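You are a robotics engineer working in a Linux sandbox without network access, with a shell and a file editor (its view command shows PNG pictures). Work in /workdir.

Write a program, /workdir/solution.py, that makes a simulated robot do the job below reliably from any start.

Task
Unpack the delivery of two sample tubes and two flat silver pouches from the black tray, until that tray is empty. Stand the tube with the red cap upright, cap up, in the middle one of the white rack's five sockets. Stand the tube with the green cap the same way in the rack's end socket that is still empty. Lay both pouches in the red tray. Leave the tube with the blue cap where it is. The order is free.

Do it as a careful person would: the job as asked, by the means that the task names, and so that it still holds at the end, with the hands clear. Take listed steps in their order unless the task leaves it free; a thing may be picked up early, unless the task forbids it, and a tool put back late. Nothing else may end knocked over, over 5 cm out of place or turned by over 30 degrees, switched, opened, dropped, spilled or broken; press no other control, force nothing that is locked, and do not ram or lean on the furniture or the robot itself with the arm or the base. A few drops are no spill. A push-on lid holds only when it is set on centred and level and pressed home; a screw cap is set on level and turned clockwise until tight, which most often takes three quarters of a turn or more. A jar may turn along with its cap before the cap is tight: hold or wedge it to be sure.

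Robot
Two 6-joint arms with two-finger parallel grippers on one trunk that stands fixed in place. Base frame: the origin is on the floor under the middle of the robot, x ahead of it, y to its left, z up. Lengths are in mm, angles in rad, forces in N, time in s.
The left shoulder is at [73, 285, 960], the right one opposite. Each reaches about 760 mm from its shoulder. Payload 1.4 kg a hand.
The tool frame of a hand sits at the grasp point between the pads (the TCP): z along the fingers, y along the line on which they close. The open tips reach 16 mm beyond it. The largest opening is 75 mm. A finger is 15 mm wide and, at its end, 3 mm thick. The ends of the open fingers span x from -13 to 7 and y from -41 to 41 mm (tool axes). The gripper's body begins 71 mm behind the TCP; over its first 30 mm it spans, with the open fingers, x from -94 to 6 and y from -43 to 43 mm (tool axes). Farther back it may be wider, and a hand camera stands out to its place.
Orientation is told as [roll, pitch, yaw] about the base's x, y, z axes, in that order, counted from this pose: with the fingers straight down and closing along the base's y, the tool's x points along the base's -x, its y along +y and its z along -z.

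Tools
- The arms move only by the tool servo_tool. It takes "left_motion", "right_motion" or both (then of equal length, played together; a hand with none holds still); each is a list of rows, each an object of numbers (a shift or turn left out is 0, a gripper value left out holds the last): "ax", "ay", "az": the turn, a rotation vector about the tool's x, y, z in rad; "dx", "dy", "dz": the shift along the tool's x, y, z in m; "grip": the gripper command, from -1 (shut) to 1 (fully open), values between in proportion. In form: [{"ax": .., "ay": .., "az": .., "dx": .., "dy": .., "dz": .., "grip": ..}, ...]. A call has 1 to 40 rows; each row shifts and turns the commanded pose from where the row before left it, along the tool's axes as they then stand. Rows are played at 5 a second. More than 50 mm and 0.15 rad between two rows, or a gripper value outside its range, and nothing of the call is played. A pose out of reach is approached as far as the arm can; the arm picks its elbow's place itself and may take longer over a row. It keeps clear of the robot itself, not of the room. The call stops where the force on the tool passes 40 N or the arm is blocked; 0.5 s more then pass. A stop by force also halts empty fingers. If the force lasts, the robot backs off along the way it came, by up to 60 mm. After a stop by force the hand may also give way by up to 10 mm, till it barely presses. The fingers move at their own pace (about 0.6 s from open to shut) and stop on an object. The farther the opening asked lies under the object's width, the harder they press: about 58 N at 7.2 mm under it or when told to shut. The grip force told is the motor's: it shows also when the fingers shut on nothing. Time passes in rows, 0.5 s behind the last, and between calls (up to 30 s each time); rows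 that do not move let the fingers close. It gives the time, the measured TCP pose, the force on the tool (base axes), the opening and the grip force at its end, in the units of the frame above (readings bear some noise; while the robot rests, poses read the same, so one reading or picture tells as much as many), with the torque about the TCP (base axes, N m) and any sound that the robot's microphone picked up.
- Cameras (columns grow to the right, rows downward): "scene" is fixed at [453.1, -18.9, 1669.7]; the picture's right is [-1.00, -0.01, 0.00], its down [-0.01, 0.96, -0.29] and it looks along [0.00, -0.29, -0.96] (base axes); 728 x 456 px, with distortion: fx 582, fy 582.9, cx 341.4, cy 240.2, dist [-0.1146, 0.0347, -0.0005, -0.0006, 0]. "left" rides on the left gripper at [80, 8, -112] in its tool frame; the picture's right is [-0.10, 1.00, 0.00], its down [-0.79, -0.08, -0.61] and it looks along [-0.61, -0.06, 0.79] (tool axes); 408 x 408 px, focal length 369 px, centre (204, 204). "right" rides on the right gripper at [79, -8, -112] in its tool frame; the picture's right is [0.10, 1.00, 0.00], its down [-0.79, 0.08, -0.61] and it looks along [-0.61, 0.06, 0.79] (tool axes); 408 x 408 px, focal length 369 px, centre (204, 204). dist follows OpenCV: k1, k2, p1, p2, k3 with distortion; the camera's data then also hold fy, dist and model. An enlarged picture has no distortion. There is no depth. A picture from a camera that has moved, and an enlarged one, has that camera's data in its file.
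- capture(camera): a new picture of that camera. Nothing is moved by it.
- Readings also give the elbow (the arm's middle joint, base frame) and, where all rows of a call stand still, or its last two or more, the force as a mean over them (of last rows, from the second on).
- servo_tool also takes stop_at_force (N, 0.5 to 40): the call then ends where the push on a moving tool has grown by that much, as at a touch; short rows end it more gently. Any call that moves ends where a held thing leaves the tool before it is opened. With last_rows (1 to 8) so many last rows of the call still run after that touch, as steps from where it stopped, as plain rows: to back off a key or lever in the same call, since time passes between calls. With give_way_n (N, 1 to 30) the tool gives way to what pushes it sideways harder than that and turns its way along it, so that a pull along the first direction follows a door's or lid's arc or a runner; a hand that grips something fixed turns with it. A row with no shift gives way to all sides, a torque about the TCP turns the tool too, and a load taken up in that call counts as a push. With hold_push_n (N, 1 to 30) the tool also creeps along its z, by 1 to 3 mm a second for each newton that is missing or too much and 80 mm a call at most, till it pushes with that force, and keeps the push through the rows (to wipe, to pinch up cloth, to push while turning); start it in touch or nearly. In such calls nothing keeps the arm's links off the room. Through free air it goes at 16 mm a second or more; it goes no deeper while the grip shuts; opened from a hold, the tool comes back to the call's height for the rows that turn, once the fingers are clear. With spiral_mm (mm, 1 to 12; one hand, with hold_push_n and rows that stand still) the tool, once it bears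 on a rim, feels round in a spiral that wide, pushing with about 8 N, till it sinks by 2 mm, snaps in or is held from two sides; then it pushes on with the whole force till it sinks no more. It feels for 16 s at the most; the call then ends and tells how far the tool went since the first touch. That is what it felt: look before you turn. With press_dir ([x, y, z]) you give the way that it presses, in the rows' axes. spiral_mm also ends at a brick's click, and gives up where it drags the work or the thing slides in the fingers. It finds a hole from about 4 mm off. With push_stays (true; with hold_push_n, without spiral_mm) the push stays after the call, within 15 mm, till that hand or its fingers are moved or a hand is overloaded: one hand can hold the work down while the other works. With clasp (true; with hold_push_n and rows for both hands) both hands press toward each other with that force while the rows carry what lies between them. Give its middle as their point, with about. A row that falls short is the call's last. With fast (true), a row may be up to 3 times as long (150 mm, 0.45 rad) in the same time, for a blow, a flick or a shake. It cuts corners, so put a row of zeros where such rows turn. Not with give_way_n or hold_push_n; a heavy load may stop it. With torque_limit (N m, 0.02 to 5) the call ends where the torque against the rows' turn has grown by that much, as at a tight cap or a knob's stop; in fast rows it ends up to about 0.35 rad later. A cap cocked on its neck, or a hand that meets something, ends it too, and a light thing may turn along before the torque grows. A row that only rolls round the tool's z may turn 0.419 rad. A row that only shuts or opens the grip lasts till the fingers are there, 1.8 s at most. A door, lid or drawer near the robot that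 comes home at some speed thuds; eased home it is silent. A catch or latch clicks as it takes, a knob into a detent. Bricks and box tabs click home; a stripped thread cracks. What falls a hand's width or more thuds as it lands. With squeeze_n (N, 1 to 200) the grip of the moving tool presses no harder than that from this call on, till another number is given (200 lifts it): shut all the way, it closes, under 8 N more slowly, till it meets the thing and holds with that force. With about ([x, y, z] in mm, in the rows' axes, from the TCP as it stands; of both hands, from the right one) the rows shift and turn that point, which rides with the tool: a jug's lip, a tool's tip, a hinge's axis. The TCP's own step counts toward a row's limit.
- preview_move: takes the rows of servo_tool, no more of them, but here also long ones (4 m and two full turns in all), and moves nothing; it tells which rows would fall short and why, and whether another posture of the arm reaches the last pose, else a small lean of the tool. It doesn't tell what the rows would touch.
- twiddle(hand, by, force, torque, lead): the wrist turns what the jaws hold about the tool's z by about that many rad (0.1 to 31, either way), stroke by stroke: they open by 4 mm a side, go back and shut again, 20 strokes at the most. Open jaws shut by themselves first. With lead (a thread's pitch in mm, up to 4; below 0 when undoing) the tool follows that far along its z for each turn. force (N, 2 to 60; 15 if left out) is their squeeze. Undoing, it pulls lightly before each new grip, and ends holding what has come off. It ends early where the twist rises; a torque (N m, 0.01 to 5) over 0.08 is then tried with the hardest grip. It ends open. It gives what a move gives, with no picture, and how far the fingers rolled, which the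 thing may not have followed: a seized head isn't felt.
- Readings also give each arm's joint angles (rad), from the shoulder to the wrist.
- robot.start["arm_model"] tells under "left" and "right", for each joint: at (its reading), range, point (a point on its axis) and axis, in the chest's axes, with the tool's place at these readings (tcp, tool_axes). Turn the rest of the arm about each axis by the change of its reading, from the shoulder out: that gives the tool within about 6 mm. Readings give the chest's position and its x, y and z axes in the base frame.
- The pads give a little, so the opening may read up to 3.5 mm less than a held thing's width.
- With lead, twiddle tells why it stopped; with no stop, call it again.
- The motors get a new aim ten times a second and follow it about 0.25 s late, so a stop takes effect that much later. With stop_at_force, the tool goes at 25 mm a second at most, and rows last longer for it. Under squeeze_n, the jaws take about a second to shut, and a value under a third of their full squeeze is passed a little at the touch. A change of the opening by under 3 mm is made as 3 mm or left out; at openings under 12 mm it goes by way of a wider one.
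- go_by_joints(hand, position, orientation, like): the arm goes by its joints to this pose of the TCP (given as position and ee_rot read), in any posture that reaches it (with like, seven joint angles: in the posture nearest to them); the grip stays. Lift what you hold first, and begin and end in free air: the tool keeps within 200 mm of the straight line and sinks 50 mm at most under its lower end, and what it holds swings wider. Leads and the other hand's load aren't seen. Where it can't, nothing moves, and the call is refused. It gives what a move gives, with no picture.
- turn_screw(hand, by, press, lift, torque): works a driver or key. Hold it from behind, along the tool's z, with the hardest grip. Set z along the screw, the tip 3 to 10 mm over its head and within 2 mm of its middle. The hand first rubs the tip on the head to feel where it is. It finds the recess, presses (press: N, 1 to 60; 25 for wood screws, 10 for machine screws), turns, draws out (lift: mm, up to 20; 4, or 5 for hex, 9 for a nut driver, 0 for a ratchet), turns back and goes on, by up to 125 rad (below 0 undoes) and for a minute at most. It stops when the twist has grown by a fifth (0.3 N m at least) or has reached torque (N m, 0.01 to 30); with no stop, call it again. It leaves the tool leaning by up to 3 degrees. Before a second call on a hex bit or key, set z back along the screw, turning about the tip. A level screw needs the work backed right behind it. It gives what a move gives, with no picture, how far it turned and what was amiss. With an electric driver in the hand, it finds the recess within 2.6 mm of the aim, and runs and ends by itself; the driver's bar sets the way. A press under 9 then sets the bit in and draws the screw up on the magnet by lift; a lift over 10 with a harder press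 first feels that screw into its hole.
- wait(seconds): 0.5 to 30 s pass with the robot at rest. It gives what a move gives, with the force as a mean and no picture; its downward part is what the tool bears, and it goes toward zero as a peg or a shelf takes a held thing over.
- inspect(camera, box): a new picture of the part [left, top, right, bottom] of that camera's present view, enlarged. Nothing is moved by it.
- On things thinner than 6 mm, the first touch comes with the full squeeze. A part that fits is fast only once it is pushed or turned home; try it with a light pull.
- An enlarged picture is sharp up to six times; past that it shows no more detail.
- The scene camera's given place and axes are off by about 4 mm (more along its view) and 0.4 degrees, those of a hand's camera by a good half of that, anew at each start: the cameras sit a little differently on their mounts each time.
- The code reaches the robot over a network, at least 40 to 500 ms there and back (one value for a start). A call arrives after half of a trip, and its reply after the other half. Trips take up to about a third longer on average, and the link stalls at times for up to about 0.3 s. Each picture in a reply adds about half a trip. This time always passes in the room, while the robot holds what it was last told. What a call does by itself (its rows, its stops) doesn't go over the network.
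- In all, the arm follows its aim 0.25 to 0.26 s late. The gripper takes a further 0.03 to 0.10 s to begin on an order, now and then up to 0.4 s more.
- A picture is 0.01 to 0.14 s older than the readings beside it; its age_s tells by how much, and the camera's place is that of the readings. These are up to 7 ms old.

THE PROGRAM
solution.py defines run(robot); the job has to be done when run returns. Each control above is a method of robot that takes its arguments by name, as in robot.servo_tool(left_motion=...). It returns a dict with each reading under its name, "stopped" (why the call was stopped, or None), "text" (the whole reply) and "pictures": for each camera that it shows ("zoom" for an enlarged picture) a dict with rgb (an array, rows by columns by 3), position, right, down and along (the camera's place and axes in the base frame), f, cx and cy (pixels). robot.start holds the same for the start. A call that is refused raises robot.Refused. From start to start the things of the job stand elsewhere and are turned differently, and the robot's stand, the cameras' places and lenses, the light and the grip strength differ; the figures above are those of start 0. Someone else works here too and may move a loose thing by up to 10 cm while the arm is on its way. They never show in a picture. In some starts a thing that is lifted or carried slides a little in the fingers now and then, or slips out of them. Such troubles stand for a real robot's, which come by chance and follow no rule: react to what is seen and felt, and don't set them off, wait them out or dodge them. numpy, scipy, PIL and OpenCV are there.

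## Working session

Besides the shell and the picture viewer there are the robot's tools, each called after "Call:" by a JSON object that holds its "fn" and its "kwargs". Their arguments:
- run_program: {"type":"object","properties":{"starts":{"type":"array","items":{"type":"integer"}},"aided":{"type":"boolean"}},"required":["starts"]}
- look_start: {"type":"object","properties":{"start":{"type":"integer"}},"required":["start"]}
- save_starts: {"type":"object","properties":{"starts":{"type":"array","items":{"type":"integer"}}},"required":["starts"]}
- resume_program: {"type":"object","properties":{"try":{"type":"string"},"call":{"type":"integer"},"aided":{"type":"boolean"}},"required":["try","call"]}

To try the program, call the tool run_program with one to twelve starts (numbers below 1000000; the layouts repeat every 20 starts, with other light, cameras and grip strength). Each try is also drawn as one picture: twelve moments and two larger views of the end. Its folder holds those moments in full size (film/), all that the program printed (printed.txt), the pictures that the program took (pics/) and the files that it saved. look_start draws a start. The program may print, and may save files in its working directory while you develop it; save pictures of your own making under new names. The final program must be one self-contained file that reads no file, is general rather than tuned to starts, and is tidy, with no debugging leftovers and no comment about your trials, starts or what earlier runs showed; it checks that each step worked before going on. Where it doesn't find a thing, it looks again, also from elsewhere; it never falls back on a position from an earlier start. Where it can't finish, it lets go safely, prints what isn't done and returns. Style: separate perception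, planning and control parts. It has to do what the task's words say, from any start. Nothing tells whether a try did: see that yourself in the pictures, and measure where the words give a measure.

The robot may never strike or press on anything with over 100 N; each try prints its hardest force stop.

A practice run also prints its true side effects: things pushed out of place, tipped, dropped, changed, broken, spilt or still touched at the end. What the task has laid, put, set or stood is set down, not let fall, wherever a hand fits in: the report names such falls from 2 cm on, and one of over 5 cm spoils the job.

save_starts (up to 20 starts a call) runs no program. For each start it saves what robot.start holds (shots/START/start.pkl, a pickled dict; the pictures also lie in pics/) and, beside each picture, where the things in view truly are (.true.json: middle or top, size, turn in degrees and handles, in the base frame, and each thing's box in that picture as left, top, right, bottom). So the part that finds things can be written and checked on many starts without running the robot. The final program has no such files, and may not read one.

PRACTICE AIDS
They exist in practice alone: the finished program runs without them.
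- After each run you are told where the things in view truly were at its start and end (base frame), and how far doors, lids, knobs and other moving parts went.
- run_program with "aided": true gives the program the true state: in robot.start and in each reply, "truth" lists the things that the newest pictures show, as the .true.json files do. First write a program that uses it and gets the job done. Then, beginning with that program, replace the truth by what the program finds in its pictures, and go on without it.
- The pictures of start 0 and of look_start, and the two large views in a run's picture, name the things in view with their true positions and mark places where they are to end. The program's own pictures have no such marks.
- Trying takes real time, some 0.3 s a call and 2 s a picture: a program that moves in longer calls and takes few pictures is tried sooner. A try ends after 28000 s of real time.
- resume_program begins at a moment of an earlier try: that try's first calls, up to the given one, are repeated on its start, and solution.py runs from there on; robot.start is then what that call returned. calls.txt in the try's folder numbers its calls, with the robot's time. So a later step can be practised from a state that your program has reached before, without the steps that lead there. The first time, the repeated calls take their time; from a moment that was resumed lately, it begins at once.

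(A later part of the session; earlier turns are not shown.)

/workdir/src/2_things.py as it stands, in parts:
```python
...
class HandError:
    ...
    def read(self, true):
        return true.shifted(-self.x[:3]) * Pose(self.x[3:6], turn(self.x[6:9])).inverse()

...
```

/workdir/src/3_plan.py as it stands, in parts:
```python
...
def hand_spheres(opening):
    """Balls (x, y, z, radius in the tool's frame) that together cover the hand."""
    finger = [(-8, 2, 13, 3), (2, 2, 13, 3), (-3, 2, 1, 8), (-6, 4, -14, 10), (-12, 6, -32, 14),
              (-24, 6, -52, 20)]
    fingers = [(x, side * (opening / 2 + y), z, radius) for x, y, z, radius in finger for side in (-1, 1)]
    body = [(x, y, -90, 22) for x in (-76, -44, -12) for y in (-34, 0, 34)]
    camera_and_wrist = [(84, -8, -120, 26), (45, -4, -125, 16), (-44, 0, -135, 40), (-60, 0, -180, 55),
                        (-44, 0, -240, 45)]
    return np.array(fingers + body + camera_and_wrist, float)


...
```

```bash
cd /workdir; cat src/4_control.py; sed -n 1,260p src/5_job.py
```

```text
# ----------------------------------------------------------------------------
# Control
# ----------------------------------------------------------------------------

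class Trouble(Exception):
    """A step didn't work out."""


class Arm:
    """Moves one hand through true poses and keeps track of the commanded one."""

    def __init__(self, robot, side):
        self.robot, self.side = robot, side
        self.reply = robot.start
        self.reach = Reach(robot.start, side)
        self.error = HandError()
        self.aim = self.reading
        self.asked_opening = min(self.opening, FULL_OPENING)

    def _value(self, name):
        return self.reply[f"{self.side}_{name}"]

    @property
    def reading(self):
        roll, pitch, yaw = self._value("ee_rot")
        return Pose(np.array(self._value("position"), float),
                    turn(UP * yaw) @ turn([0, pitch, 0]) @ turn([roll, 0, 0]) @ FINGERS_DOWN)

    @property
    def pose(self):
        return self.error.true(self.reading)

    @property
    def target(self):
        return self.error.true(self.aim)

    @property
    def opening(self):
        return float(self._value("gripper_width"))

    def outline(self):
        """Points round the hand and the forearm."""
        middles = np.vstack([self.pose.outer(hand_spheres(self.opening)[:, :3]), self._value("elbow")])
        return (middles[:, None] + block([-50] * 3, [50] * 3)).reshape(-1, 3)

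    def _rows(self, aims, openings):
        """The rows for these aims; a step that is too long for one row is divided."""
        rows, before = [], self.aim
        for aim, opening in zip(aims, openings):
            parts = 1 + int(max(np.linalg.norm(aim.p - before.p) / 48, before.angle_to(aim) / 0.145))
            poses = [before.toward(aim, part / parts) for part in range(parts + 1)]
            for a, b in zip(poses, poses[1:]):
                step = a.inverse() * b
                values = np.r_[step.p / 1000, turn_vector(step.R), 2 * opening / FULL_OPENING - 1]
                rows.append(dict(zip(("dx", "dy", "dz", "ax", "ay", "az", "grip"), map(float, values))))
            before = aim
        return rows

    def play(self, aims, openings, **options):
        """Command a row for each aim; gives the reason if the robot stopped early.

        A soft load comes and goes between the pads, so the rows go on where it is reported to
        have left; the caller checks the hold afterwards.
        """
        while len(aims):
            count = min(len(aims), 34)
            rows = self._rows(aims[:count], openings[:count])
            self.reply = self.robot.servo_tool(**{f"{self.side}_motion": rows}, **options)
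            stop = self.reply["stopped"] or ("out of reach" if "out of reach" in self.reply["text"] else None)
            self.aim = self.reading if stop else aims[count - 1]
            if stop and "left the tool" not in stop:
                return stop
            if stop:
                gaps = [np.linalg.norm(aim.p - self.aim.p) + 200 * aim.angle_to(self.aim)
                        + abs(opening - self.opening) for aim, opening in zip(aims[:count], openings)]
                count = 1 + int(np.argmin(gaps))
                if count == len(aims) > 1:
                    count -= 1
            self.asked_opening = float(openings[count - 1])
            aims, openings = aims[count:], openings[count:]
        return None

    def follow(self, legs, pace=30.0, opening=None, **options):
        """Go along each leg, a list of poses, by about pace mm a row, and come to rest."""
        aims = []
        for leg in legs:
            poses = [aims[-1] if aims else self.aim] + [self.error.read(pose) for pose in leg]
            marks = np.cumsum([0] + [max(np.linalg.norm(b.p - a.p) / pace, a.angle_to(b) / 0.1, 1e-6)
                                     for a, b in zip(poses, poses[1:])])
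            rows = int(np.ceil(marks[-1] + 0.5))
            shares = np.arange(1, rows + 1) / rows
            shares -= 0.35 * np.sin(2 * np.pi * shares) / (2 * np.pi)
            for place in np.interp(shares * marks[-1], marks, np.arange(len(poses))):
                before = min(int(place), len(poses) - 2)
                aims.append(poses[before].toward(poses[before + 1], place - before))
        aims.append(aims[-1])
        return self.play(aims, [self.asked_opening if opening is None else opening] * len(aims), **options)

    def move(self, *poses, **options):
        """Go through the poses in straight lines."""
        return self.follow([[pose] for pose in poses], **options)

    def led(self, pose):
        """The command that brings the hand to this pose if it goes on trailing as it does now."""
        here, target = self.pose, self.target
        return Pose(pose.p + target.p - here.p, target.R @ here.R.T @ pose.R)

    def grip(self, opening, rows=3, **options):
        openings = np.linspace(min(self.opening, FULL_OPENING), opening, rows + 1)[1:]
        return self.play([self.aim] * (rows + 1), list(openings) + [opening], **options)




# ----------------------------------------------------------------------------
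# The job
# ----------------------------------------------------------------------------

SOCKETS = {"green": 2, "red": 0}


def note(*items, **named): pass
class Skill:
    """What all the handling steps share."""

    def __init__(self, arm, lookout, planner):
        self.arm, self.lookout, self.planner = arm, lookout, planner

    def room(self, without=None):
        lookout = self.lookout
        return Room(lookout.bench, lookout.fixtures, [t for c, t in lookout.tubes.items() if c != without])

    def go(self, *poses, **options):
        stop = self.arm.move(*poses, **options)
        if stop:
            raise Trouble(stop)

    def travel(self, goal, load=np.zeros((0, 4)), **options):
        """Go to the goal round whatever is in the way of the hand and the balls of its load."""
        spheres = np.vstack([hand_spheres(max(self.arm.opening, options.get("opening", 0))), load])
        stop = self.arm.follow(self.planner.way(self.room(), self.arm.target, goal, spheres), **options)
        if stop:
            raise Trouble(stop)

    def rise(self, height, pace=20):
        """Go straight up until the fingertips are this far over the bench."""
        hand = self.arm.target
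        missing = self.lookout.bench + height - fingertips(hand)[2]
        if missing > 0:
            top = self.planner.raised(hand, hand.p[2] + missing) or hand.shifted(UP * missing)
            self.arm.follow([self.planner.leg(hand, top)], pace=pace)

    def look_at(self, point, offset=0.0):
        """A hand picture of a point; None if the arm can't get there."""
        hand = self.planner.viewing(self.room(), point, offset)
        if hand is None:
            return None
        self.travel(hand, opening=FULL_OPENING)
        return self.lookout.glance()[0]


class TubeSkill(Skill):
    """Takes a tube by its cap and stands it in the rack. One that fell over is stood up first."""
    FEELERS = [(0, 0), (0, 0), (-2.5, 0), (2.5, 0), (0, 2), (0, -2)]

    def __init__(self, colour, *parts):
        super().__init__(*parts)
        self.colour, self.held = colour, None
        self.name = f"the tube with the {colour} cap"
        self.in_doubt = self.fallen = self.placed = False

    def done(self):
        if not (self.placed and self.possible()):
            return False
        _, caps = self.lookout.sightings[self.colour]
        return any(apart(cap, self.lookout.socket(SOCKETS[self.colour])) < 14 for cap in caps)

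    def possible(self):
        lookout = self.lookout
        return self.colour in lookout.sightings and "rack" in lookout.fixtures and lookout.free_end is not None

    def examine(self):
        """Find out from several sides how the tube stands or lies."""
        lookout = self.lookout
        view, caps = lookout.sightings[self.colour]
        point = view.on_level(view.project(caps[0]), lookout.bench + 25)
        views = [view]
        for offset in np.array([-40, 40, 0]) * DEG:
            view = self.look_at(point, offset) if len(views) < 3 else None
            views += [view] if view else []
        tube = lookout.locate_tube(views, self.colour)
        note("examined", tube=tube)
        if tube is None:
            lookout.no_caps.append(caps[0])
            raise Trouble(f"{self.name} isn't where it seemed to be")
        lookout.tubes[self.colour] = tube

    def see_free(self, least_share=0.6):
        tube = self.lookout.refind_tube(self.lookout.glance()[0], self.colour, least_share)
        if tube is None:
            raise Trouble(f"{self.name} isn't where it was expected")
        self.lookout.tubes[self.colour] = tube
        return tube

    def see_held(self, fresh=False):
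        """Renew the tube's pose in the hand; gives how well the fixtures fit."""
        view, tool, seen = self.lookout.glance(self.held.outer(TUBE.hull))
        if self.arm.opening < 13:
            self.held = None
        elif by_cap(self.held) or not self.fallen:
            self.held = fit_held_tube(view, self.colour, tool, self.held, fresh)
        if self.held is None:
            raise Trouble(f"{self.name} isn't in the hand")
        note("held", held=self.held)
        return seen

    def see_mouth(self):
        """The middle of the mouth of the tube's socket."""
        rack, share, _ = self.see_held()["rack"]
        if share < 0.55:
            raise Trouble("the rack isn't where it stood")
        self.lookout.fixtures["rack"] = rack
        return self.lookout.socket(SOCKETS[self.colour]) + UP * SOCKET_DEPTH

    def reach_for_standing(self, tube):
        plan = self.planner.standing_grasp(self.room(without=self.colour), tube.p,
                                           self.lookout.socket(SOCKETS[self.colour]))
        if plan is None:
            raise Trouble(f"there is no way to grip {self.name}")
        heading, tilt = plan
        note("plan", heading=heading / DEG, tilt=tilt / DEG)
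        self.travel(hand_on_tube(tube.p + UP * 50 - level(heading) * 25, heading, tilt), opening=FULL_OPENING)
        grasp = hand_on_tube(self.see_free().p, heading, tilt)
        self.go(grasp.shifted(UP * 35), grasp.shifted(UP * 6), pace=15, opening=TUBE_OPENING)
        grasp = hand_on_tube(self.see_free().p, heading, tilt)
        self.go(self.arm.led(grasp.shifted(UP * 1.5)), pace=8)

    def reach_for_fallen(self, tube):
        plan = self.planner.fallen_grasp(self.room(without=self.colour), tube)
        if plan is None:
            raise Trouble(f"there is no way to grip {self.name}")
        grasp, opening = plan
        self.travel(grasp.shifted(UP * 45), opening=TUBE_OPENING)
        grasp = grasp.shifted(self.see_free(0.35).p - tube.p)
        self.go(self.arm.led(grasp.shifted(UP * 28)), pace=8, opening=opening)
        self.go(self.arm.led(grasp.shifted(UP * 10)), pace=6)
        self.go(self.arm.led(grasp.shifted(-UP * 3)), pace=4)
        note("at fallen", self.arm.pose.p - grasp.p)

    def take(self):
        arm, lookout = self.arm, self.lookout
        if self.in_doubt or self.colour not in lookout.tubes:
            self.examine()
        tube = lookout.tubes[self.colour]
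        self.in_doubt, self.placed, self.fallen = True, False, lean(tube.axis) > MOST_LEAN
        if self.fallen:
            self.reach_for_fallen(tube)
        else:
            self.reach_for_standing(tube)
        arm.grip(0, squeeze_n=25)
        self.held = arm.pose.inverse() * lookout.tubes.pop(self.colour)
        if self.fallen:
            self.held = between_pads(self.held)
        self.see_held(fresh=True)

    def lift(self):
        """Raise the whole tube above the rack's top."""
        tube = self.arm.target * self.held
        missing = self.lookout.bench + RACK.height + 22 - min(tube.p[2], cap_of(tube)[2])
        if missing > 0:
            self.go(self.arm.target.shifted(UP * missing), pace=15)

    def deliver(self):
        if self.fallen:
            self.put_back()
        else:
            self.insert()

    def insert(self):
        arm = self.arm
        socket = self.lookout.socket(SOCKETS[self.colour])
        mouth = socket + UP * SOCKET_DEPTH
        heading = self.planner.heading_for(
            self.room(), lambda foot, h: hand_for_upright(self.held, foot, h), socket, 55, at_a_stretch=True)
        if heading is None:
            raise Trouble(f"there is no way to the socket for {self.name}")

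        def over(height):
            return hand_for_upright(self.held, mouth + UP * height, heading)

        def foot():
            return (arm.pose * self.held).p - mouth

        self.lift()
        aside = level(heading + np.sign(wrap(bearing(arm.pose.p - mouth) - heading)) * 145 * DEG) * 45
        self.travel(over(22).shifted(aside), tube_spheres(self.held), pace=22)
        for ahead, left in self.FEELERS:
            feeler = turn(UP * heading) @ [ahead, left, 0]
            mouth = self.see_mouth() + feeler
            self.go(over(30), over(7), pace=12)
            mouth = self.see_mouth() + feeler
            note("high", foot())
            self.go(arm.led(over(min(5, foot()[2] - 3))), pace=5)
            note("over", foot())
            self.go(arm.led(over(-14)), pace=6)
            note("in", foot())
            if foot()[2] < -7:
                break
            self.go(over(30), pace=10)
        else:
            raise Trouble(f"{self.name} won't go into its socket")
        self.go(arm.led(over(-SOCKET_DEPTH - 1)), pace=8)
        note("down", foot())
        if foot()[2] > 8 - SOCKET_DEPTH:
            raise Trouble(f"{self.name} doesn't reach the socket's floor")
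        if arm.opening < 13:
            self.held = None
            raise Trouble(f"{self.name} slipped out above its socket")
        self.release(Pose(mouth - UP * SOCKET_DEPTH))
        self.see_free()
        self.placed = True

    def release(self, tube):
        """Let go of the tube, which rests in this pose, and back off."""
        self.arm.grip(TUBE_OPENING - 5, rows=4)
        self.held = None
        self.lookout.tubes[self.colour] = tube
        hand = self.arm.target
        self.go(hand.shifted(UP * 30), hand.shifted(UP * 60 - unit(hand.axis * [1, 1, 0]) * 15), pace=20)

    def withdraw(self):
        """Hold the tube over the black tray, out of the scene camera's way."""
        self.lift()
        self.see_held()
        plan = self.planner.resting_place(self.room(), self.held, self.lookout.pouches)
        if plan is None:
            raise Trouble(f"there is no free spot for {self.name}")
        hand_for, spot, heading = plan
        note("resting", hand_for.__name__, spot=spot, heading=heading / DEG)
        self.travel(hand_for(self.held, spot + UP * 45, heading), tube_spheres(self.held), pace=22)
        return plan

    def put_back(self):
        """Set the tube down on the black tray's floor."""
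        hand_for, spot, heading = self.withdraw()
        self.see_held(fresh=not self.fallen)
        self.go(hand_for(self.held, spot + UP * 10, heading), pace=12)
        self.go(self.arm.led(hand_for(self.held, spot - UP * 5, heading)), pace=5)
        note("rests", (self.arm.pose * self.held), spot)
        self.release(self.arm.pose * self.held)


class PouchSkill(Skill):
    """Pinches up a pouch and lays it in the red tray."""
    name = "the pouches"
    CARRY_HEIGHT, PINCH_FORCE, CARRY_FORCE, MOST_RELAYS = 160.0, 10, 20, 2

    def __init__(self, *parts):
        super().__init__(*parts)
        self.held = self.source = None
        self.tried, self.relays, self.laid = [], 0, 0

    def amiss(self):
        """A pouch in the red tray that is to be laid anew, since it fell in or hangs out."""
        lookout = self.lookout
        if self.relays >= self.MOST_RELAYS or "red tray" not in lookout.fixtures:
            return None
        return lookout.newcomer() if lookout.arrivals > self.laid else lookout.overhang()

    def done(self):
        lookout = self.lookout
        return (lookout.arrivals > 0 and max(self.laid, lookout.arrivals) >= POUCH_COUNT
```

```bash
cd /workdir; sed -n 260,520p src/5_job.py; cat dev/debug.py dev/p10.py dev/which.py; ls dev /tmp/t*.py
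```

```text
        return (lookout.arrivals > 0 and max(self.laid, lookout.arrivals) >= POUCH_COUNT
                and not (lookout.pouches or lookout.overhang() or self.amiss()))

    def possible(self):
        return "red tray" in self.lookout.fixtures and bool(self.lookout.pouches or self.amiss())

    def tries(self, pouch):
        return sum(apart(place, pouch.pose.p) < 20 for place in self.tried)

    def choose(self):
        """The next pouch. A folded one may lie on top of the other, so it goes first."""
        pouch = self.amiss()
        if pouch:
            self.lookout.recall(pouch)
            self.relays, self.laid = self.relays + 1, min(self.laid, self.lookout.arrivals)
            return pouch
        return min(self.lookout.pouches,
                   key=lambda p: (self.tries(p), p.flat, apart(p.pose.p, self.arm.reach.shoulder)))

    def see_lying(self, pouch):
        """See that the pouch is still there, unless the scene camera has just confirmed that."""
        view, _, _ = self.lookout.glance()
        pixels = view.project(pouch.spots)
        pixels = pixels[view.sees(pixels)]
        evidence = view.sample(foil(view, self.lookout.fixtures), pixels[None]) if len(pixels) else np.ones(1)
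        note("pouch", was=pouch.pose, seen=len(pixels) / len(pouch.spots), share=(evidence > 0).mean())
        if (evidence > 0).mean() < 0.6 and self.tries(pouch) < 2:
            raise Trouble("the pouch isn't where it lay")

    def holding(self):
        return self.arm.opening > 1.2

    def check_hold(self):
        if not self.holding():
            raise Trouble("the fingers have no hold of the pouch")

    def press(self, hand):
        """Press the fingertips into a pouch until they sink no more.

        The soft arm slides outward under a push, so the push leans inward.
        """
        arm = self.arm
        push = -UP - 0.4 * level(arm.reach.outward(hand.p))
        self.go(hand.shifted(UP * 12), pace=10)
        self.go(arm.led(hand.shifted(-UP * 3)), pace=4)
        for _ in range(4):
            height = arm.pose.p[2]
            note("pressed", arm.pose.p - hand.p)
            self.go(arm.target.shifted(push * 3), pace=4)
            if height - arm.pose.p[2] < 1 and arm.pose.p[2] - arm.target.p[2] > 12:
                break
        note("pressed", arm.pose.p - hand.p)

    def take(self):
        arm, pouch = self.arm, self.choose()
        self.tried.append(pouch.pose.p)
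        plan = self.planner.pinch(self.room(), pouch)
        if plan is None:
            raise Trouble("there is no way to pinch the pouch")
        hand, opening = plan
        note("pinch", hand=hand, tilt=lean(-hand.axis) / DEG)
        back = level(arm.reach.outward(hand.p)) * 20
        self.travel(hand.shifted(UP * 58 - back), opening=opening)
        self.see_lying(pouch)
        self.go(hand.shifted(UP * 40), pace=15)
        self.press(hand)
        arm.grip(0.6 * opening, rows=5, squeeze_n=self.PINCH_FORCE)
        arm.grip(14, rows=5)
        arm.grip(0, rows=2)
        note("closed", arm.pose.p - hand.p)
        self.held, self.source = arm.pose.inverse() * pouch.pose, hand
        self.check_hold()
        self.go(hand.shifted(UP * 45), pace=8, squeeze_n=self.CARRY_FORCE)

    def deliver(self):
        self.check_hold()
        lookout = self.lookout
        tray, load = lookout.fixtures["red tray"], lookout.loads[-1]
        laden = pouch_share(load) > 0.1
        side = -load[:, 1].mean() if laden else tray.inner(self.arm.reach.shoulder)[1]
        hand = self.planner.laying(self.room(), np.copysign(1, side), self.held)
        above = hand and self.planner.raised(hand, hand.p[2] + self.CARRY_HEIGHT)
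        if above is None:
            raise Trouble("there is no way into the red tray")
        note("lay", hand=hand, tilt=lean(-hand.axis) / DEG)
        self.rise(self.CARRY_HEIGHT, pace=14)
        self.check_hold()
        self.travel(above, pouch_spheres(self.held), pace=22)
        self.go(hand.shifted(UP * 65), pace=15)
        if lookout.red_tray_moved():
            raise Trouble("the red tray isn't where it stood")
        self.laid += self.set_down(hand.shifted(UP * (6 if laden else 0)), LAYING_OPENING)

    def set_down(self, hand, opening):
        """Bring the pouch down on its ground and spread it by opening the fingers.

        Fingers that feel empty may still hold some foil, so they too open low. Foil may also
        cling to a fingertip; shutting and opening again, just above the pouch, strips it off.
        Tells whether the hold lasted all the way down.
        """
        arm = self.arm
        self.go(hand.shifted(UP * 40), pace=12)
        lasted = self.holding()
        if lasted:
            self.go(hand.shifted(UP * 25), pace=10)
            self.go(arm.led(hand.shifted(UP * 10)), pace=5)
        note("laid", arm.pose.p - hand.p)
        arm.grip(opening, rows=10)
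        self.held = None
        self.go(hand.shifted(UP * 45), pace=8)
        self.rise(85, pace=15)
        arm.grip(0)
        arm.grip(FULL_OPENING, rows=2)
        return lasted

    def withdraw(self):
        """Hold the pouch over the place that it came from, out of the scene camera's way."""
        if apart(self.arm.target.p, self.source.p) > 30:
            self.rise(self.CARRY_HEIGHT, pace=14)
            self.travel(self.planner.raised(self.source, self.source.p[2] + self.CARRY_HEIGHT)
                        or self.source.shifted(UP * 45), pouch_spheres(self.held), pace=22)

    def put_back(self):
        self.withdraw()
        self.set_down(self.source, FULL_OPENING)


class Job(Skill):
    """Chooses the next step from what the pictures show, until nothing is left to do."""
    MOST_FAILURES, MOST_TURNS, FAILURES_IN_A_ROW = 8, 12, 4

    def __init__(self, robot):
        arm = Arm(robot, "right")
        parts = arm, Lookout(robot, arm), Planner(arm.reach, arm.error)
        super().__init__(*parts)
        self.idle = Arm(robot, "left")
        self.setbacks = (Trouble, robot.Refused, np.linalg.LinAlgError, cv2.error)
        self.tasks = [TubeSkill(colour, *parts) for colour in SOCKETS] + [PouchSkill(*parts)]
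        self.turns, self.failures = (dict.fromkeys(self.tasks, 0) for _ in range(2))

    def attempt(self, step, *arguments):
        """Run a step and tell whether it worked."""
        try:
            step(*arguments)
        except self.setbacks as setback:
            print(f"Setback: {setback}")
            note("TROUBLE", setback)
            return False
        return True

    def park(self, heading, rise):
        pose = folded_hand(self.arm.reach, heading, 225, rise)
        if self.lookout.bench is None:
            self.go(pose, pace=34, opening=FULL_OPENING)
        else:
            self.travel(pose, pace=34, opening=FULL_OPENING)

    def look_round(self, heading=-50 * DEG, rise=70):
        self.attempt(self.park, heading, rise)
        self.lookout.survey()

    def look_closely(self, point):
        if self.arm.error.seen_at is None and "rack" in self.lookout.fixtures:
            self.find_hand()
        view = self.look_at(point)
        if view:
            self.lookout.fill_in(view)

    def find_hand(self):
        """Learn the hand's true pose from a look at the rack and both trays."""
        fixtures = self.lookout.fixtures
        middle = (fixtures.get("rack") or fixtures["red tray"]).p
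        heading = self.arm.reach.outward(middle)
        self.travel(hand_pose(middle - level(heading) * 90 + UP * 180, heading, 12 * DEG))
        self.lookout.glance()

    def open_tasks(self):
        return [task for task in self.tasks if not task.done()
                and self.turns[task] < self.MOST_TURNS and self.failures[task] < self.MOST_FAILURES]

    def ready_task(self):
        return min((task for task in self.open_tasks() if task.possible()),
                   key=lambda task: self.failures[task] // self.FAILURES_IN_A_ROW, default=None)

    def next_task(self):
        """A task that can go on. What is missing is sought with the arm elsewhere, then close up."""
        if self.open_tasks() and not self.ready_task():
            self.look_round(-90 * DEG, 110)
        if self.lookout.bench is not None:
            for point in self.planner.search_points(self.lookout.bench):
                if self.open_tasks() and not self.ready_task():
                    self.attempt(self.look_closely, point)
        return self.ready_task()

    def carry_out(self, task):
        if self.arm.error.seen_at is None:
            self.find_hand()
        task.take()
        try:
            task.deliver()
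        except self.setbacks as setback:
            if task.held is None:
                raise
            print(f"Looking again: {setback}")
            note("TROUBLE", setback)
            task.withdraw()
            self.lookout.find_fixtures(self.lookout.scene(), FIXTURES)
            task.deliver()

    def let_go(self, task):
        """Set down whatever the hand still holds, and lift the hand clear."""
        if task.held is not None:
            self.attempt(task.put_back)
        if task.held is not None:
            self.attempt(self.sink)
        task.held = None
        self.attempt(self.arm.grip, max(self.arm.asked_opening, TUBE_OPENING - 5))
        self.attempt(self.rise, 110)

    def sink(self):
        """Lower the hand until it, or what it holds, rests on something."""
        arm = self.arm
        while fingertips(arm.target)[2] > self.lookout.bench and arm.pose.p[2] < arm.target.p[2] + 8:
            self.go(arm.target.shifted(-UP * 10), pace=6)

    def run(self):
        if self.idle.pose.p[1] < 150:
            self.idle.move(folded_hand(self.idle.reach, -65 * DEG, 240, 90))
        self.look_round()
        while task := self.next_task():
            self.turns[task] += 1
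            if not self.attempt(self.carry_out, task):
                self.failures[task] += 1
                self.let_go(task)
            self.look_round()
        left = [task.name for task in self.tasks if not task.done()]
        print("Not in place: " + ", ".join(left) if left else "All is unpacked.")


def run(robot):
    Job(robot).run()


# ---- development logging (not part of the final file) ----
import pickle, time, traceback
np.set_printoptions(precision=1, suppress=True, linewidth=250)
_log = open('log.txt', 'w')
_state = {'clock': 0, 'n': 0}
def _fmt(v):
    if isinstance(v, Pose): return f'<{v.p} yaw{v.yaw/DEG:.1f} z{np.round(v.axis*57.3,1)}>'
    if isinstance(v, dict): return '{' + ', '.join(f'{k}:{_fmt(x)}' for k, x in v.items()) + '}'
    if isinstance(v, (list, tuple)): return '(' + ', '.join(_fmt(x) for x in v) + ')'
    if isinstance(v, (float, np.floating)): return f'{v:.2f}'
    if isinstance(v, np.ndarray) and v.size and np.abs(v).max() <= 1: return str(np.round(v, 2).tolist())
    return str(v)
def note(*items, **named):
    _log.write(f"[{_state['clock']:.0f}s #{_state['n']}] " + ' '.join([_fmt(i) for i in items] + [f'{k}={_fmt(v)}' for k, v in named.items()]) + '\n'); _log.flush()
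_calls = []
_known = []
def _changes(truth):
    for t in truth:
        if 'centre' not in t or not any(k in t['name'] for k in ('suspension', 'pouch', 'tray', 'rack')) or 'socket' in t['name']: continue
        key = np.r_[t['centre'], t.get('tilt', 0) or 0]
        if not any(n == t['name'] and np.abs(key - k).max() < 2.5 for n, k in _known):
            _known.append((t['name'], key))
            if _state['n'] > 3: note('      TRUE', t['name'], t['centre'], 'size', t.get('size'), 'yaw', t.get('yaw'), 'tilt', t.get('tilt'), t.get('foot_top_z'))
class _Spy:
    def __init__(self, robot): self._r = robot; self.start = robot.start; self.Refused = robot.Refused; self.truth = robot.start.get('truth'); _calls.append(('start', {}, robot.start))
    def __getattr__(self, name):
        f = getattr(self._r, name)
        def call(**kw):
            r = f(**kw); _state['n'] += 1; _state['clock'] = r.get('clock', _state['clock'])
            _calls.append((name, kw, r))
            if r.get('truth'):
                self.truth = r['truth']
                if name == 'capture': _changes(r['truth'])
            return r
        return call
_play = Arm.play
def _logged_play(self, aims, openings=None, **options):
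    stop = _play(self, aims, openings, **options)
    t, p = self.target, self.pose
    note('   mv', self.side[0], len(aims), 'aim', t.p, 'off', p.p - t.p, 'tilt', lean(-p.axis) / DEG, 'F', np.array(self._value('wrist_force')), 'w', self.opening, 'g', self._value('grasp_force'), stop or '',
         *[l[:90] for l in self.reply['text'].split('\n') if 'sound' in l or 'heard' in l])
    return stop
Arm.play = _logged_play
_run = run
def run(robot):
    try:
        _run(_Spy(robot))
    except Exception:
        note(traceback.format_exc()); raise
    finally:
        pickle.dump(_calls, open('calls.pkl', 'wb'))


# sabotage: tubes dropped once on the way; pouches dropped once over the red tray
_insert, _deliver = TubeSkill.insert, PouchSkill.deliver
_sab = {'done': set()}
def _bad_insert(sk):
    if sk.colour in _sab['done']: return _insert(sk)
    _sab['done'].add(sk.colour)
    arm, lk, rng = sk.arm, sk.lookout, _sab['rng']
    socket = lk.socket(SOCKETS[sk.colour]); mouth = socket + UP * SOCKET_DEPTH
    heading = sk.planner.heading_for(sk.room(), lambda foot, h: hand_for_upright(sk.held, foot, h), socket, 55, at_a_stretch=True)
    sk.lift()
    aside = level(heading + np.sign(wrap(bearing(arm.pose.p - mouth) - heading)) * 145 * DEG) * 45
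    a, b, c = arm.target, hand_for_upright(sk.held, mouth + UP * 22, heading).shifted(aside), hand_for_upright(sk.held, mouth + UP * 30, heading)
    s = rng.uniform(0.1, 1.25); note('DROP', sk.colour, s)
    poses = [a.toward(b, u) for u in np.linspace(0, 1, 9)[1:]] + [b.toward(c, u) for u in (.33, .66, 1)]
    k = int(s * 8)
    arm.play([arm.error.read(p) for p in poses], [0 if i < k else 34 for i in range(len(poses))])
    arm.grip(0); sk.see_held()
def _bad_moved(lk):
    if 'pouch' not in _sab['done'] and lk.arrivals == _sab['nth']:
        _sab['done'].add('pouch'); note('DROP pouch')
        lk.arm.move(lk.arm.target.shifted(UP * 70)); lk.arm.grip(40); lk.arm.grip(0); lk.arm.grip(40); lk.arm.grip(0)
    return _moved(lk)
_moved = Lookout.red_tray_moved
TubeSkill.insert, Lookout.red_tray_moved = _bad_insert, _bad_moved
def run(robot):
    st = which(robot); _sab['rng'] = np.random.default_rng(st); _sab['done'] = set(); _sab['nth'] = st % 2
    job = Job(robot)
    job.tasks = job.tasks[2:] if st in POUCH_STARTS else job.tasks[:2]
    job.run()
POUCH_STARTS = (3, 12, 17)
_CAMS = {0: [453, -19, 1670], 1: [613, -207, 1674], 2: [639, 86, 1974], 3: [434, -368, 1707], 4: [630, -484, 1657], 5: [433, -478, 1680], 6: [343, 21, 1881], 7: [445, -408, 1681], 8: [400, 33, 1653], 9: [547, 16, 1654], 10: [818, 82, 1846], 12: [592, 20, 1641], 13: [465, -469, 1686], 14: [331, 57, 1885], 15: [580, -273, 1684], 16: [649, 72, 1980], 17: [466, -424, 1673], 18: [565, -206, 2033], 19: [461, -338, 1709]}
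def which(robot):
    p = np.array(robot.start['pictures']['scene']['position'])
    return min(_CAMS, key=lambda k: np.linalg.norm(p - _CAMS[k]))
/tmp/t.py
/tmp/t1.py
/tmp/t10.py
/tmp/t11.py
/tmp/t12.py
/tmp/t2.py
/tmp/t3.py
/tmp/t4.py
/tmp/t5.py
/tmp/t6.py
/tmp/t7.py
/tmp/t8.py
/tmp/t9.py

dev:
base0.py
build.sh
caps.py
debug.py
e1.py
e2.py
e3.py
e4.py
e5.py
e6.py
ends.py
fit0.py
lib.py
mont.py
p1.py
p10.py
p2.py
p3.py
p4.py
p5.py
p6.py
p7.py
p8.py
p9.py
pl.sh
ps.sh
sl.sh
tl.sh
util.py
which.py
```

```bash
cd /workdir; cat /tmp/t12.py; echo ------; cat /tmp/t9.py; echo -----; cat /tmp/t8.py; echo ----; cat /tmp/t4.py; echo ---; cat dev/tl.sh dev/lib.py | head -80; ls shots | tr '\n' ' '; ls runs | tail -30 | tr '\n' ' '
```

```text
exec(open('/workdir/dev/lib.py').read())
def note(*a,**k): pass
ims=[]
def show(v,h,w,label):
    c=v.project(h.outer([-30,0,-80])); S=5; R=75
    M=np.array([[S,0,-(c[0]-R)*S],[0,S,-(c[1]-R)*S]],float)
    im=cv2.warpAffine((255*(v.rgb.clip(0,255)/255)**.55).astype('u1'),M,(2*R*S,2*R*S),flags=cv2.INTER_CUBIC)
    P=lambda p: tuple(((v.project(h.outer(p))-.5)*S+M[:,2]).round().astype(int).tolist())
    for x,y,z,r in hand_spheres(w):
        cv2.circle(im,P([x,y,z]),int(r*v.focal[0]/v.pose.inner(h.outer([x,y,z]))[2]*S),(255,255,0),1)
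    cv2.line(im,P([-44,-80,-78]),P([-44,80,-78]),(255,0,0),2)
    cv2.putText(im,label,(3,24),0,.8,(255,255,0)); ims.append(cv2.resize(im,(500,500),interpolation=cv2.INTER_AREA))
for st,side in eval(sys.argv[1]):
    s=start(st)
    class R: start=s
    a=Arm(R,side); show(View(s['pictures']['scene']),a.pose,75,f'{st} {side}')
while len(ims)%3: ims.append(ims[0]*0)
save('/tmp/m.png',np.vstack([np.hstack(ims[i:i+3]) for i in range(0,len(ims),3)]))
------
exec(open('/workdir/dev/lib.py').read())
def note(*a,**k): pass
data=pickle.load(open('/tmp/fallen_poses.pkl','rb'))
for d in data:
    st=start(d['s']); pl=Planner(Reach(st,'right'),HandError()); room=Room(d['bench'],d['fixtures'],[])
    tube=d['tube']
    if lean(tube.axis)<MOST_LEAN: continue
    t0=time.time(); g=pl.fallen_grasp(room,tube); t1=time.time()
    bt=d['fixtures']['black tray']
    print(d['s'],d['k'],'cap',bt.inner(cap_of(tube)).round(),'foot',bt.inner(tube.p).round(),'r',round(apart(cap_of(tube),pl.reach.shoulder)),end=' ')
    if g is None: print('NONE',round(t1-t0,1)); continue
    hand,op=g; held=hand.inverse()*tube
    print('op',op,'gap %.1f'%room.gap(hand.shifted(UP*6),hand_spheres(op)),'lean %.0f bank %.0f'%(lean(-hand.axis)/DEG,np.arcsin(hand.R[2,1])/DEG),'cap in hand',cap_of(held).round(),'slant %.0f'%(np.arctan2(-held.axis[0],-held.axis[2])/DEG),end=' ')
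    pouches=[Pouch(bt*Pose.flat(x,-50,12,0.3),np.zeros((0,3))) for x in (-65,65)]
    r=pl.resting_place(room,between_pads(held),pouches)
    print(r and (r[0].__name__[9:], bt.inner(r[1]).round()[:2], round((r[2]-pl.reach.outward(r[1]))/DEG)), round(t1-t0,1), round(time.time()-t1,1))
-----
exec(open('/workdir/dev/lib.py').read())
def note(*a,**k): pass
data=pickle.load(open('/tmp/fallen.pkl','rb')); out=[]
for d in data:
    t=d['truth']; c=np.array(t['centre'])+d['off']; views=d['views']
    for v in views: v.log=np.log(v.rgb+8)
    for colour in ('red','green'):
        sg=[cap_blobs(v,colour,d['bench']+45, v.silhouette(d['fixtures']['red tray'].outer(RED_TRAY.hull),3) if colour=='red' else None)[:3] for v in views]
        cap=locate_cap(views,sg)
        if cap is None or np.linalg.norm(cap-c)>50: continue
        t0=time.time()
        best=fit_resting_tube(views,colour,cap,d['bench'],d['fixtures'])
        e=best.outer(UP*42.5)-c
        out.append(f"{d['s']}.{d['k']}:{np.linalg.norm(e):.0f}/{lean(best.axis)/DEG-t['tilt']:.0f}")
        d['tube']=best; d['colour']=colour
print(' '.join(out),round(time.time()-t0,1))
pickle.dump([{k:d[k] for k in ('s','k','tube','colour','bench','fixtures','truth')} for d in data if 'tube' in d],open('/tmp/fallen_poses.pkl','wb'))
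----
exec(open('/workdir/dev/lib.py').read())
def note(*a,**k): pass
ims=[]
for run in sys.argv[1:]:
    run,*only=run.split(':')
    c=pickle.load(open(f'/workdir/runs/{run}/calls.pkl','rb')); r=Replay(run); lk=Lookout(r,Arm(r,'right'))
    idx=[k for k,x in enumerate(c) if x[0]=='capture' and x[1]['camera']=='scene']
    for i in ([idx[0]]+[int(o) for o in only[0].split(',')] if only else [idx[0],idx[-1]]):
        v=View(c[i][2]['pictures']['scene']); lk.scene=lambda: v; lk.survey()
        b=lk.fixtures['black tray'].p; pl=Plan(v,lk.bench+12,((b[0]-200,b[1]-170),(b[0]+200,b[1]+480)),2)
        im=(pl.redraw(v.rgb)*1.2).clip(0,255).astype('u1').copy()
        def draw(spots,col):
            m=np.zeros(im.shape[:2],'u1')
            for p in spots: cv2.circle(m,(int((p[0]-pl.x[0,0])/2),int((p[1]-pl.y[0,0])/2)),1,1,-1)
            cv2.drawContours(im,cv2.findContours(m,cv2.RETR_EXTERNAL,cv2.CHAIN_APPROX_NONE)[0],-1,col,1)
        for p in lk.pouches+[o for o in [lk.overhang()] if o]:
            draw(p.spots,(0,255,0)); a,b2=[tuple(int(t) for t in ((q[0]-pl.x[0,0])/2,(q[1]-pl.y[0,0])/2)) for q in p.pose.outer([[-20,0,0],[20,0,0]])]; cv2.line(im,a,b2,(255,0,255),2)
        draw(lk.fixtures["red tray"].outer(lk.loads[-1]),(0,255,255))
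        im=im[::-1][:324,:200].copy(); cv2.putText(im,f'{run[-2:]}#{i} a{lk.arrivals}',(3,14),0,.45,(255,255,0))
        print(run,i,[(p.pose.p[:2].round(),round(pouch_share(p.spots),2)) for p in lk.pouches],round(pouch_share(lk.fixtures["red tray"].outer(lk.loads[-1])),2))
        if i!=idx[0] or not only: ims.append(im)
while len(ims)%9: ims.append(ims[0]*0)
save('/tmp/m.png',np.vstack([np.hstack(ims[i:i+9]) for i in range(0,len(ims),9)]))
---
#!/bin/bash
# tube log
for r in "$@"; do echo == $r; python3 - $r <<'Q'
import sys,re
L=open(f'/workdir/runs/{sys.argv[1]}/log.txt').read().split('\n'); out=''; hand=False; last=''
for l in L:
    b=l.split('] ',1)[-1].strip(); n=re.search(r'#(\d+)',l); n=n[1] if n else ''
    r0=lambda s: re.sub(r'(\d)\.\d*',r'\1',s)
    if b.startswith('examined'): out+=f'\n#{n} EX '+r0(re.sub(r' yaw\S+','',b[14:]))
    elif b.startswith('mv'):
        m=re.search(r'off \[(.*?)\].*F \[(.*?)\] w (\S+) g (\S+)(.*)',b); last=f'w{float(m[3]):.0f}'
        if m[5].strip(): out+=' !'+m[5].strip()[:30]
    elif b.startswith('fallen grasp'): out+=' G '+r0(b.split(' hand')[0][13:]+' '+re.sub(r'.*held=.* z','',b))
    elif b.startswith('glance'): hand=True
    elif b.startswith('survey'): hand=False
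    elif b.startswith('cap') and hand and 'EX' in out.split('\n')[-1] and 'TROUBLE' not in out.split('\n')[-1]:
        if last!='w75': out+=f' #{n}c'+b.split('share=')[1]
    elif b.startswith(('at fallen','resting','rests')): out+=f' |#{n} '+r0(re.sub(r' yaw\S+','',b))
    elif b.startswith('slid'): out+=' s'+b.split('shares=')[1].split(' ')[0]+last
    elif b.startswith('plan'): out+=f'\n#{n} plan'
    elif b.startswith('DROP'): out+=' '+b
    elif b.startswith('in ['): out+=' |IN'
    elif b.startswith(('TROUBLE','Traceback')): out+=f' |#{n} T:'+b[-22:]+' '+last
print(re.sub(' +',' ',out))
Q
done
import glob, os, pickle, json, sys, time
from PIL import Image
for _f in sorted(glob.glob('/workdir/src/*.py')): exec(compile(open(_f).read(),_f,'exec'))
np.set_printoptions(precision=2, suppress=True, linewidth=200)
def load(png):
    d=json.load(open(png[:-4]+'.json')); d['rgb']=np.array(Image.open(png).convert('RGB')); return d
def save(p,a): Image.fromarray(np.clip(a,0,255).astype('u1')).save(p)
NAMES={'tube rack':'rack','accessory tray':'black tray','tested tray':'red tray'}
def true_fix(st):
    return {NAMES[t['name']]:Pose.flat(*t['centre'][:2],740,t['yaw']*DEG) for t in json.load(open(f'/workdir/shots/{st}/pics/000_scene.true.json'))['things'] if t['name'] in NAMES}
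def start(st): return pickle.load(open(f'/workdir/shots/{st}/start.pkl','rb'))
STARTS=[i for i in range(20) if i!=11]
def overlay(view,items,s=2):
    im=cv2.resize(view.rgb.clip(0,255).astype('u1'),None,fx=s,fy=s,interpolation=cv2.INTER_CUBIC)
    for shape,pose in items:
        P=pose.outer(shape.edges(pose.inner(view.pose.p))[0])
        for u in view.project(P): cv2.circle(im,tuple((u*s-.5).round().astype(int).tolist()),1,(255,255,0),-1)
    return im
class Replay:
    """Feeds the recorded replies of a run back."""
    def __init__(self, run):
        self.calls = pickle.load(open(f'/workdir/runs/{run}/calls.pkl','rb')); self.start = self.calls[0][2]; self.i = 0
    def __getattr__(self, name):
        def call(**kw):
            self.i += 1; assert self.calls[self.i][0] == name, (self.i, name, self.calls[self.i][0]); return self.calls[self.i][2]
        return call
def glances(run):
    """Replays the looks of a run: yields (index, view, tool, seen, lookout, truth)."""
    r = Replay(run); arm = Arm(r,'right'); lk = Lookout(r,arm)
    for i,(name,kw,rep) in enumerate(r.calls):
        if i == 0: continue
        if name == 'capture':
            r.i = i-1
            if kw['camera']=='scene':
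                if lk.bench is None: lk.survey()
            else:
                v,tool,seen = lk.glance(); yield i,v,tool,seen,lk,rep.get('truth')
        elif 'right_position' in rep: arm.reply = rep
0 1 10 12 13 14 15 16 17 18 19 2 3 4 5 6 7 8 9 020_start4 020_start5 020_start6 020_start7 020_start8 020_start9 021_start0 021_start1 021_start10 021_start15 021_start2 021_start3 021_start4 021_start5 021_start6 021_start7 021_start8 021_start9 022_start0 022_start1 022_start12 022_start17 022_start2 022_start3 022_start4 022_start5 022_start6 022_start7 022_start8 022_start9 
```

```bash
cd /workdir; cp -r src /tmp/src_023; python3 - <<'Q'
p='src/3_plan.py'; s=open(p).read()
s=s.replace("""              (-24, 6, -52, 20)]
    fingers""","""              (-24, 6, -52, 20), (-12, 18, -72, 18), (-44, 18, -72, 18), (-76, 18, -72, 18)]
    fingers""")
open(p,'w').write(s)
Q
python3 /tmp/t12.py "[(0,'right'),(3,'right'),(5,'right'),(7,'right'),(1,'left'),(13,'right')]"
```

```text
(no output)
```

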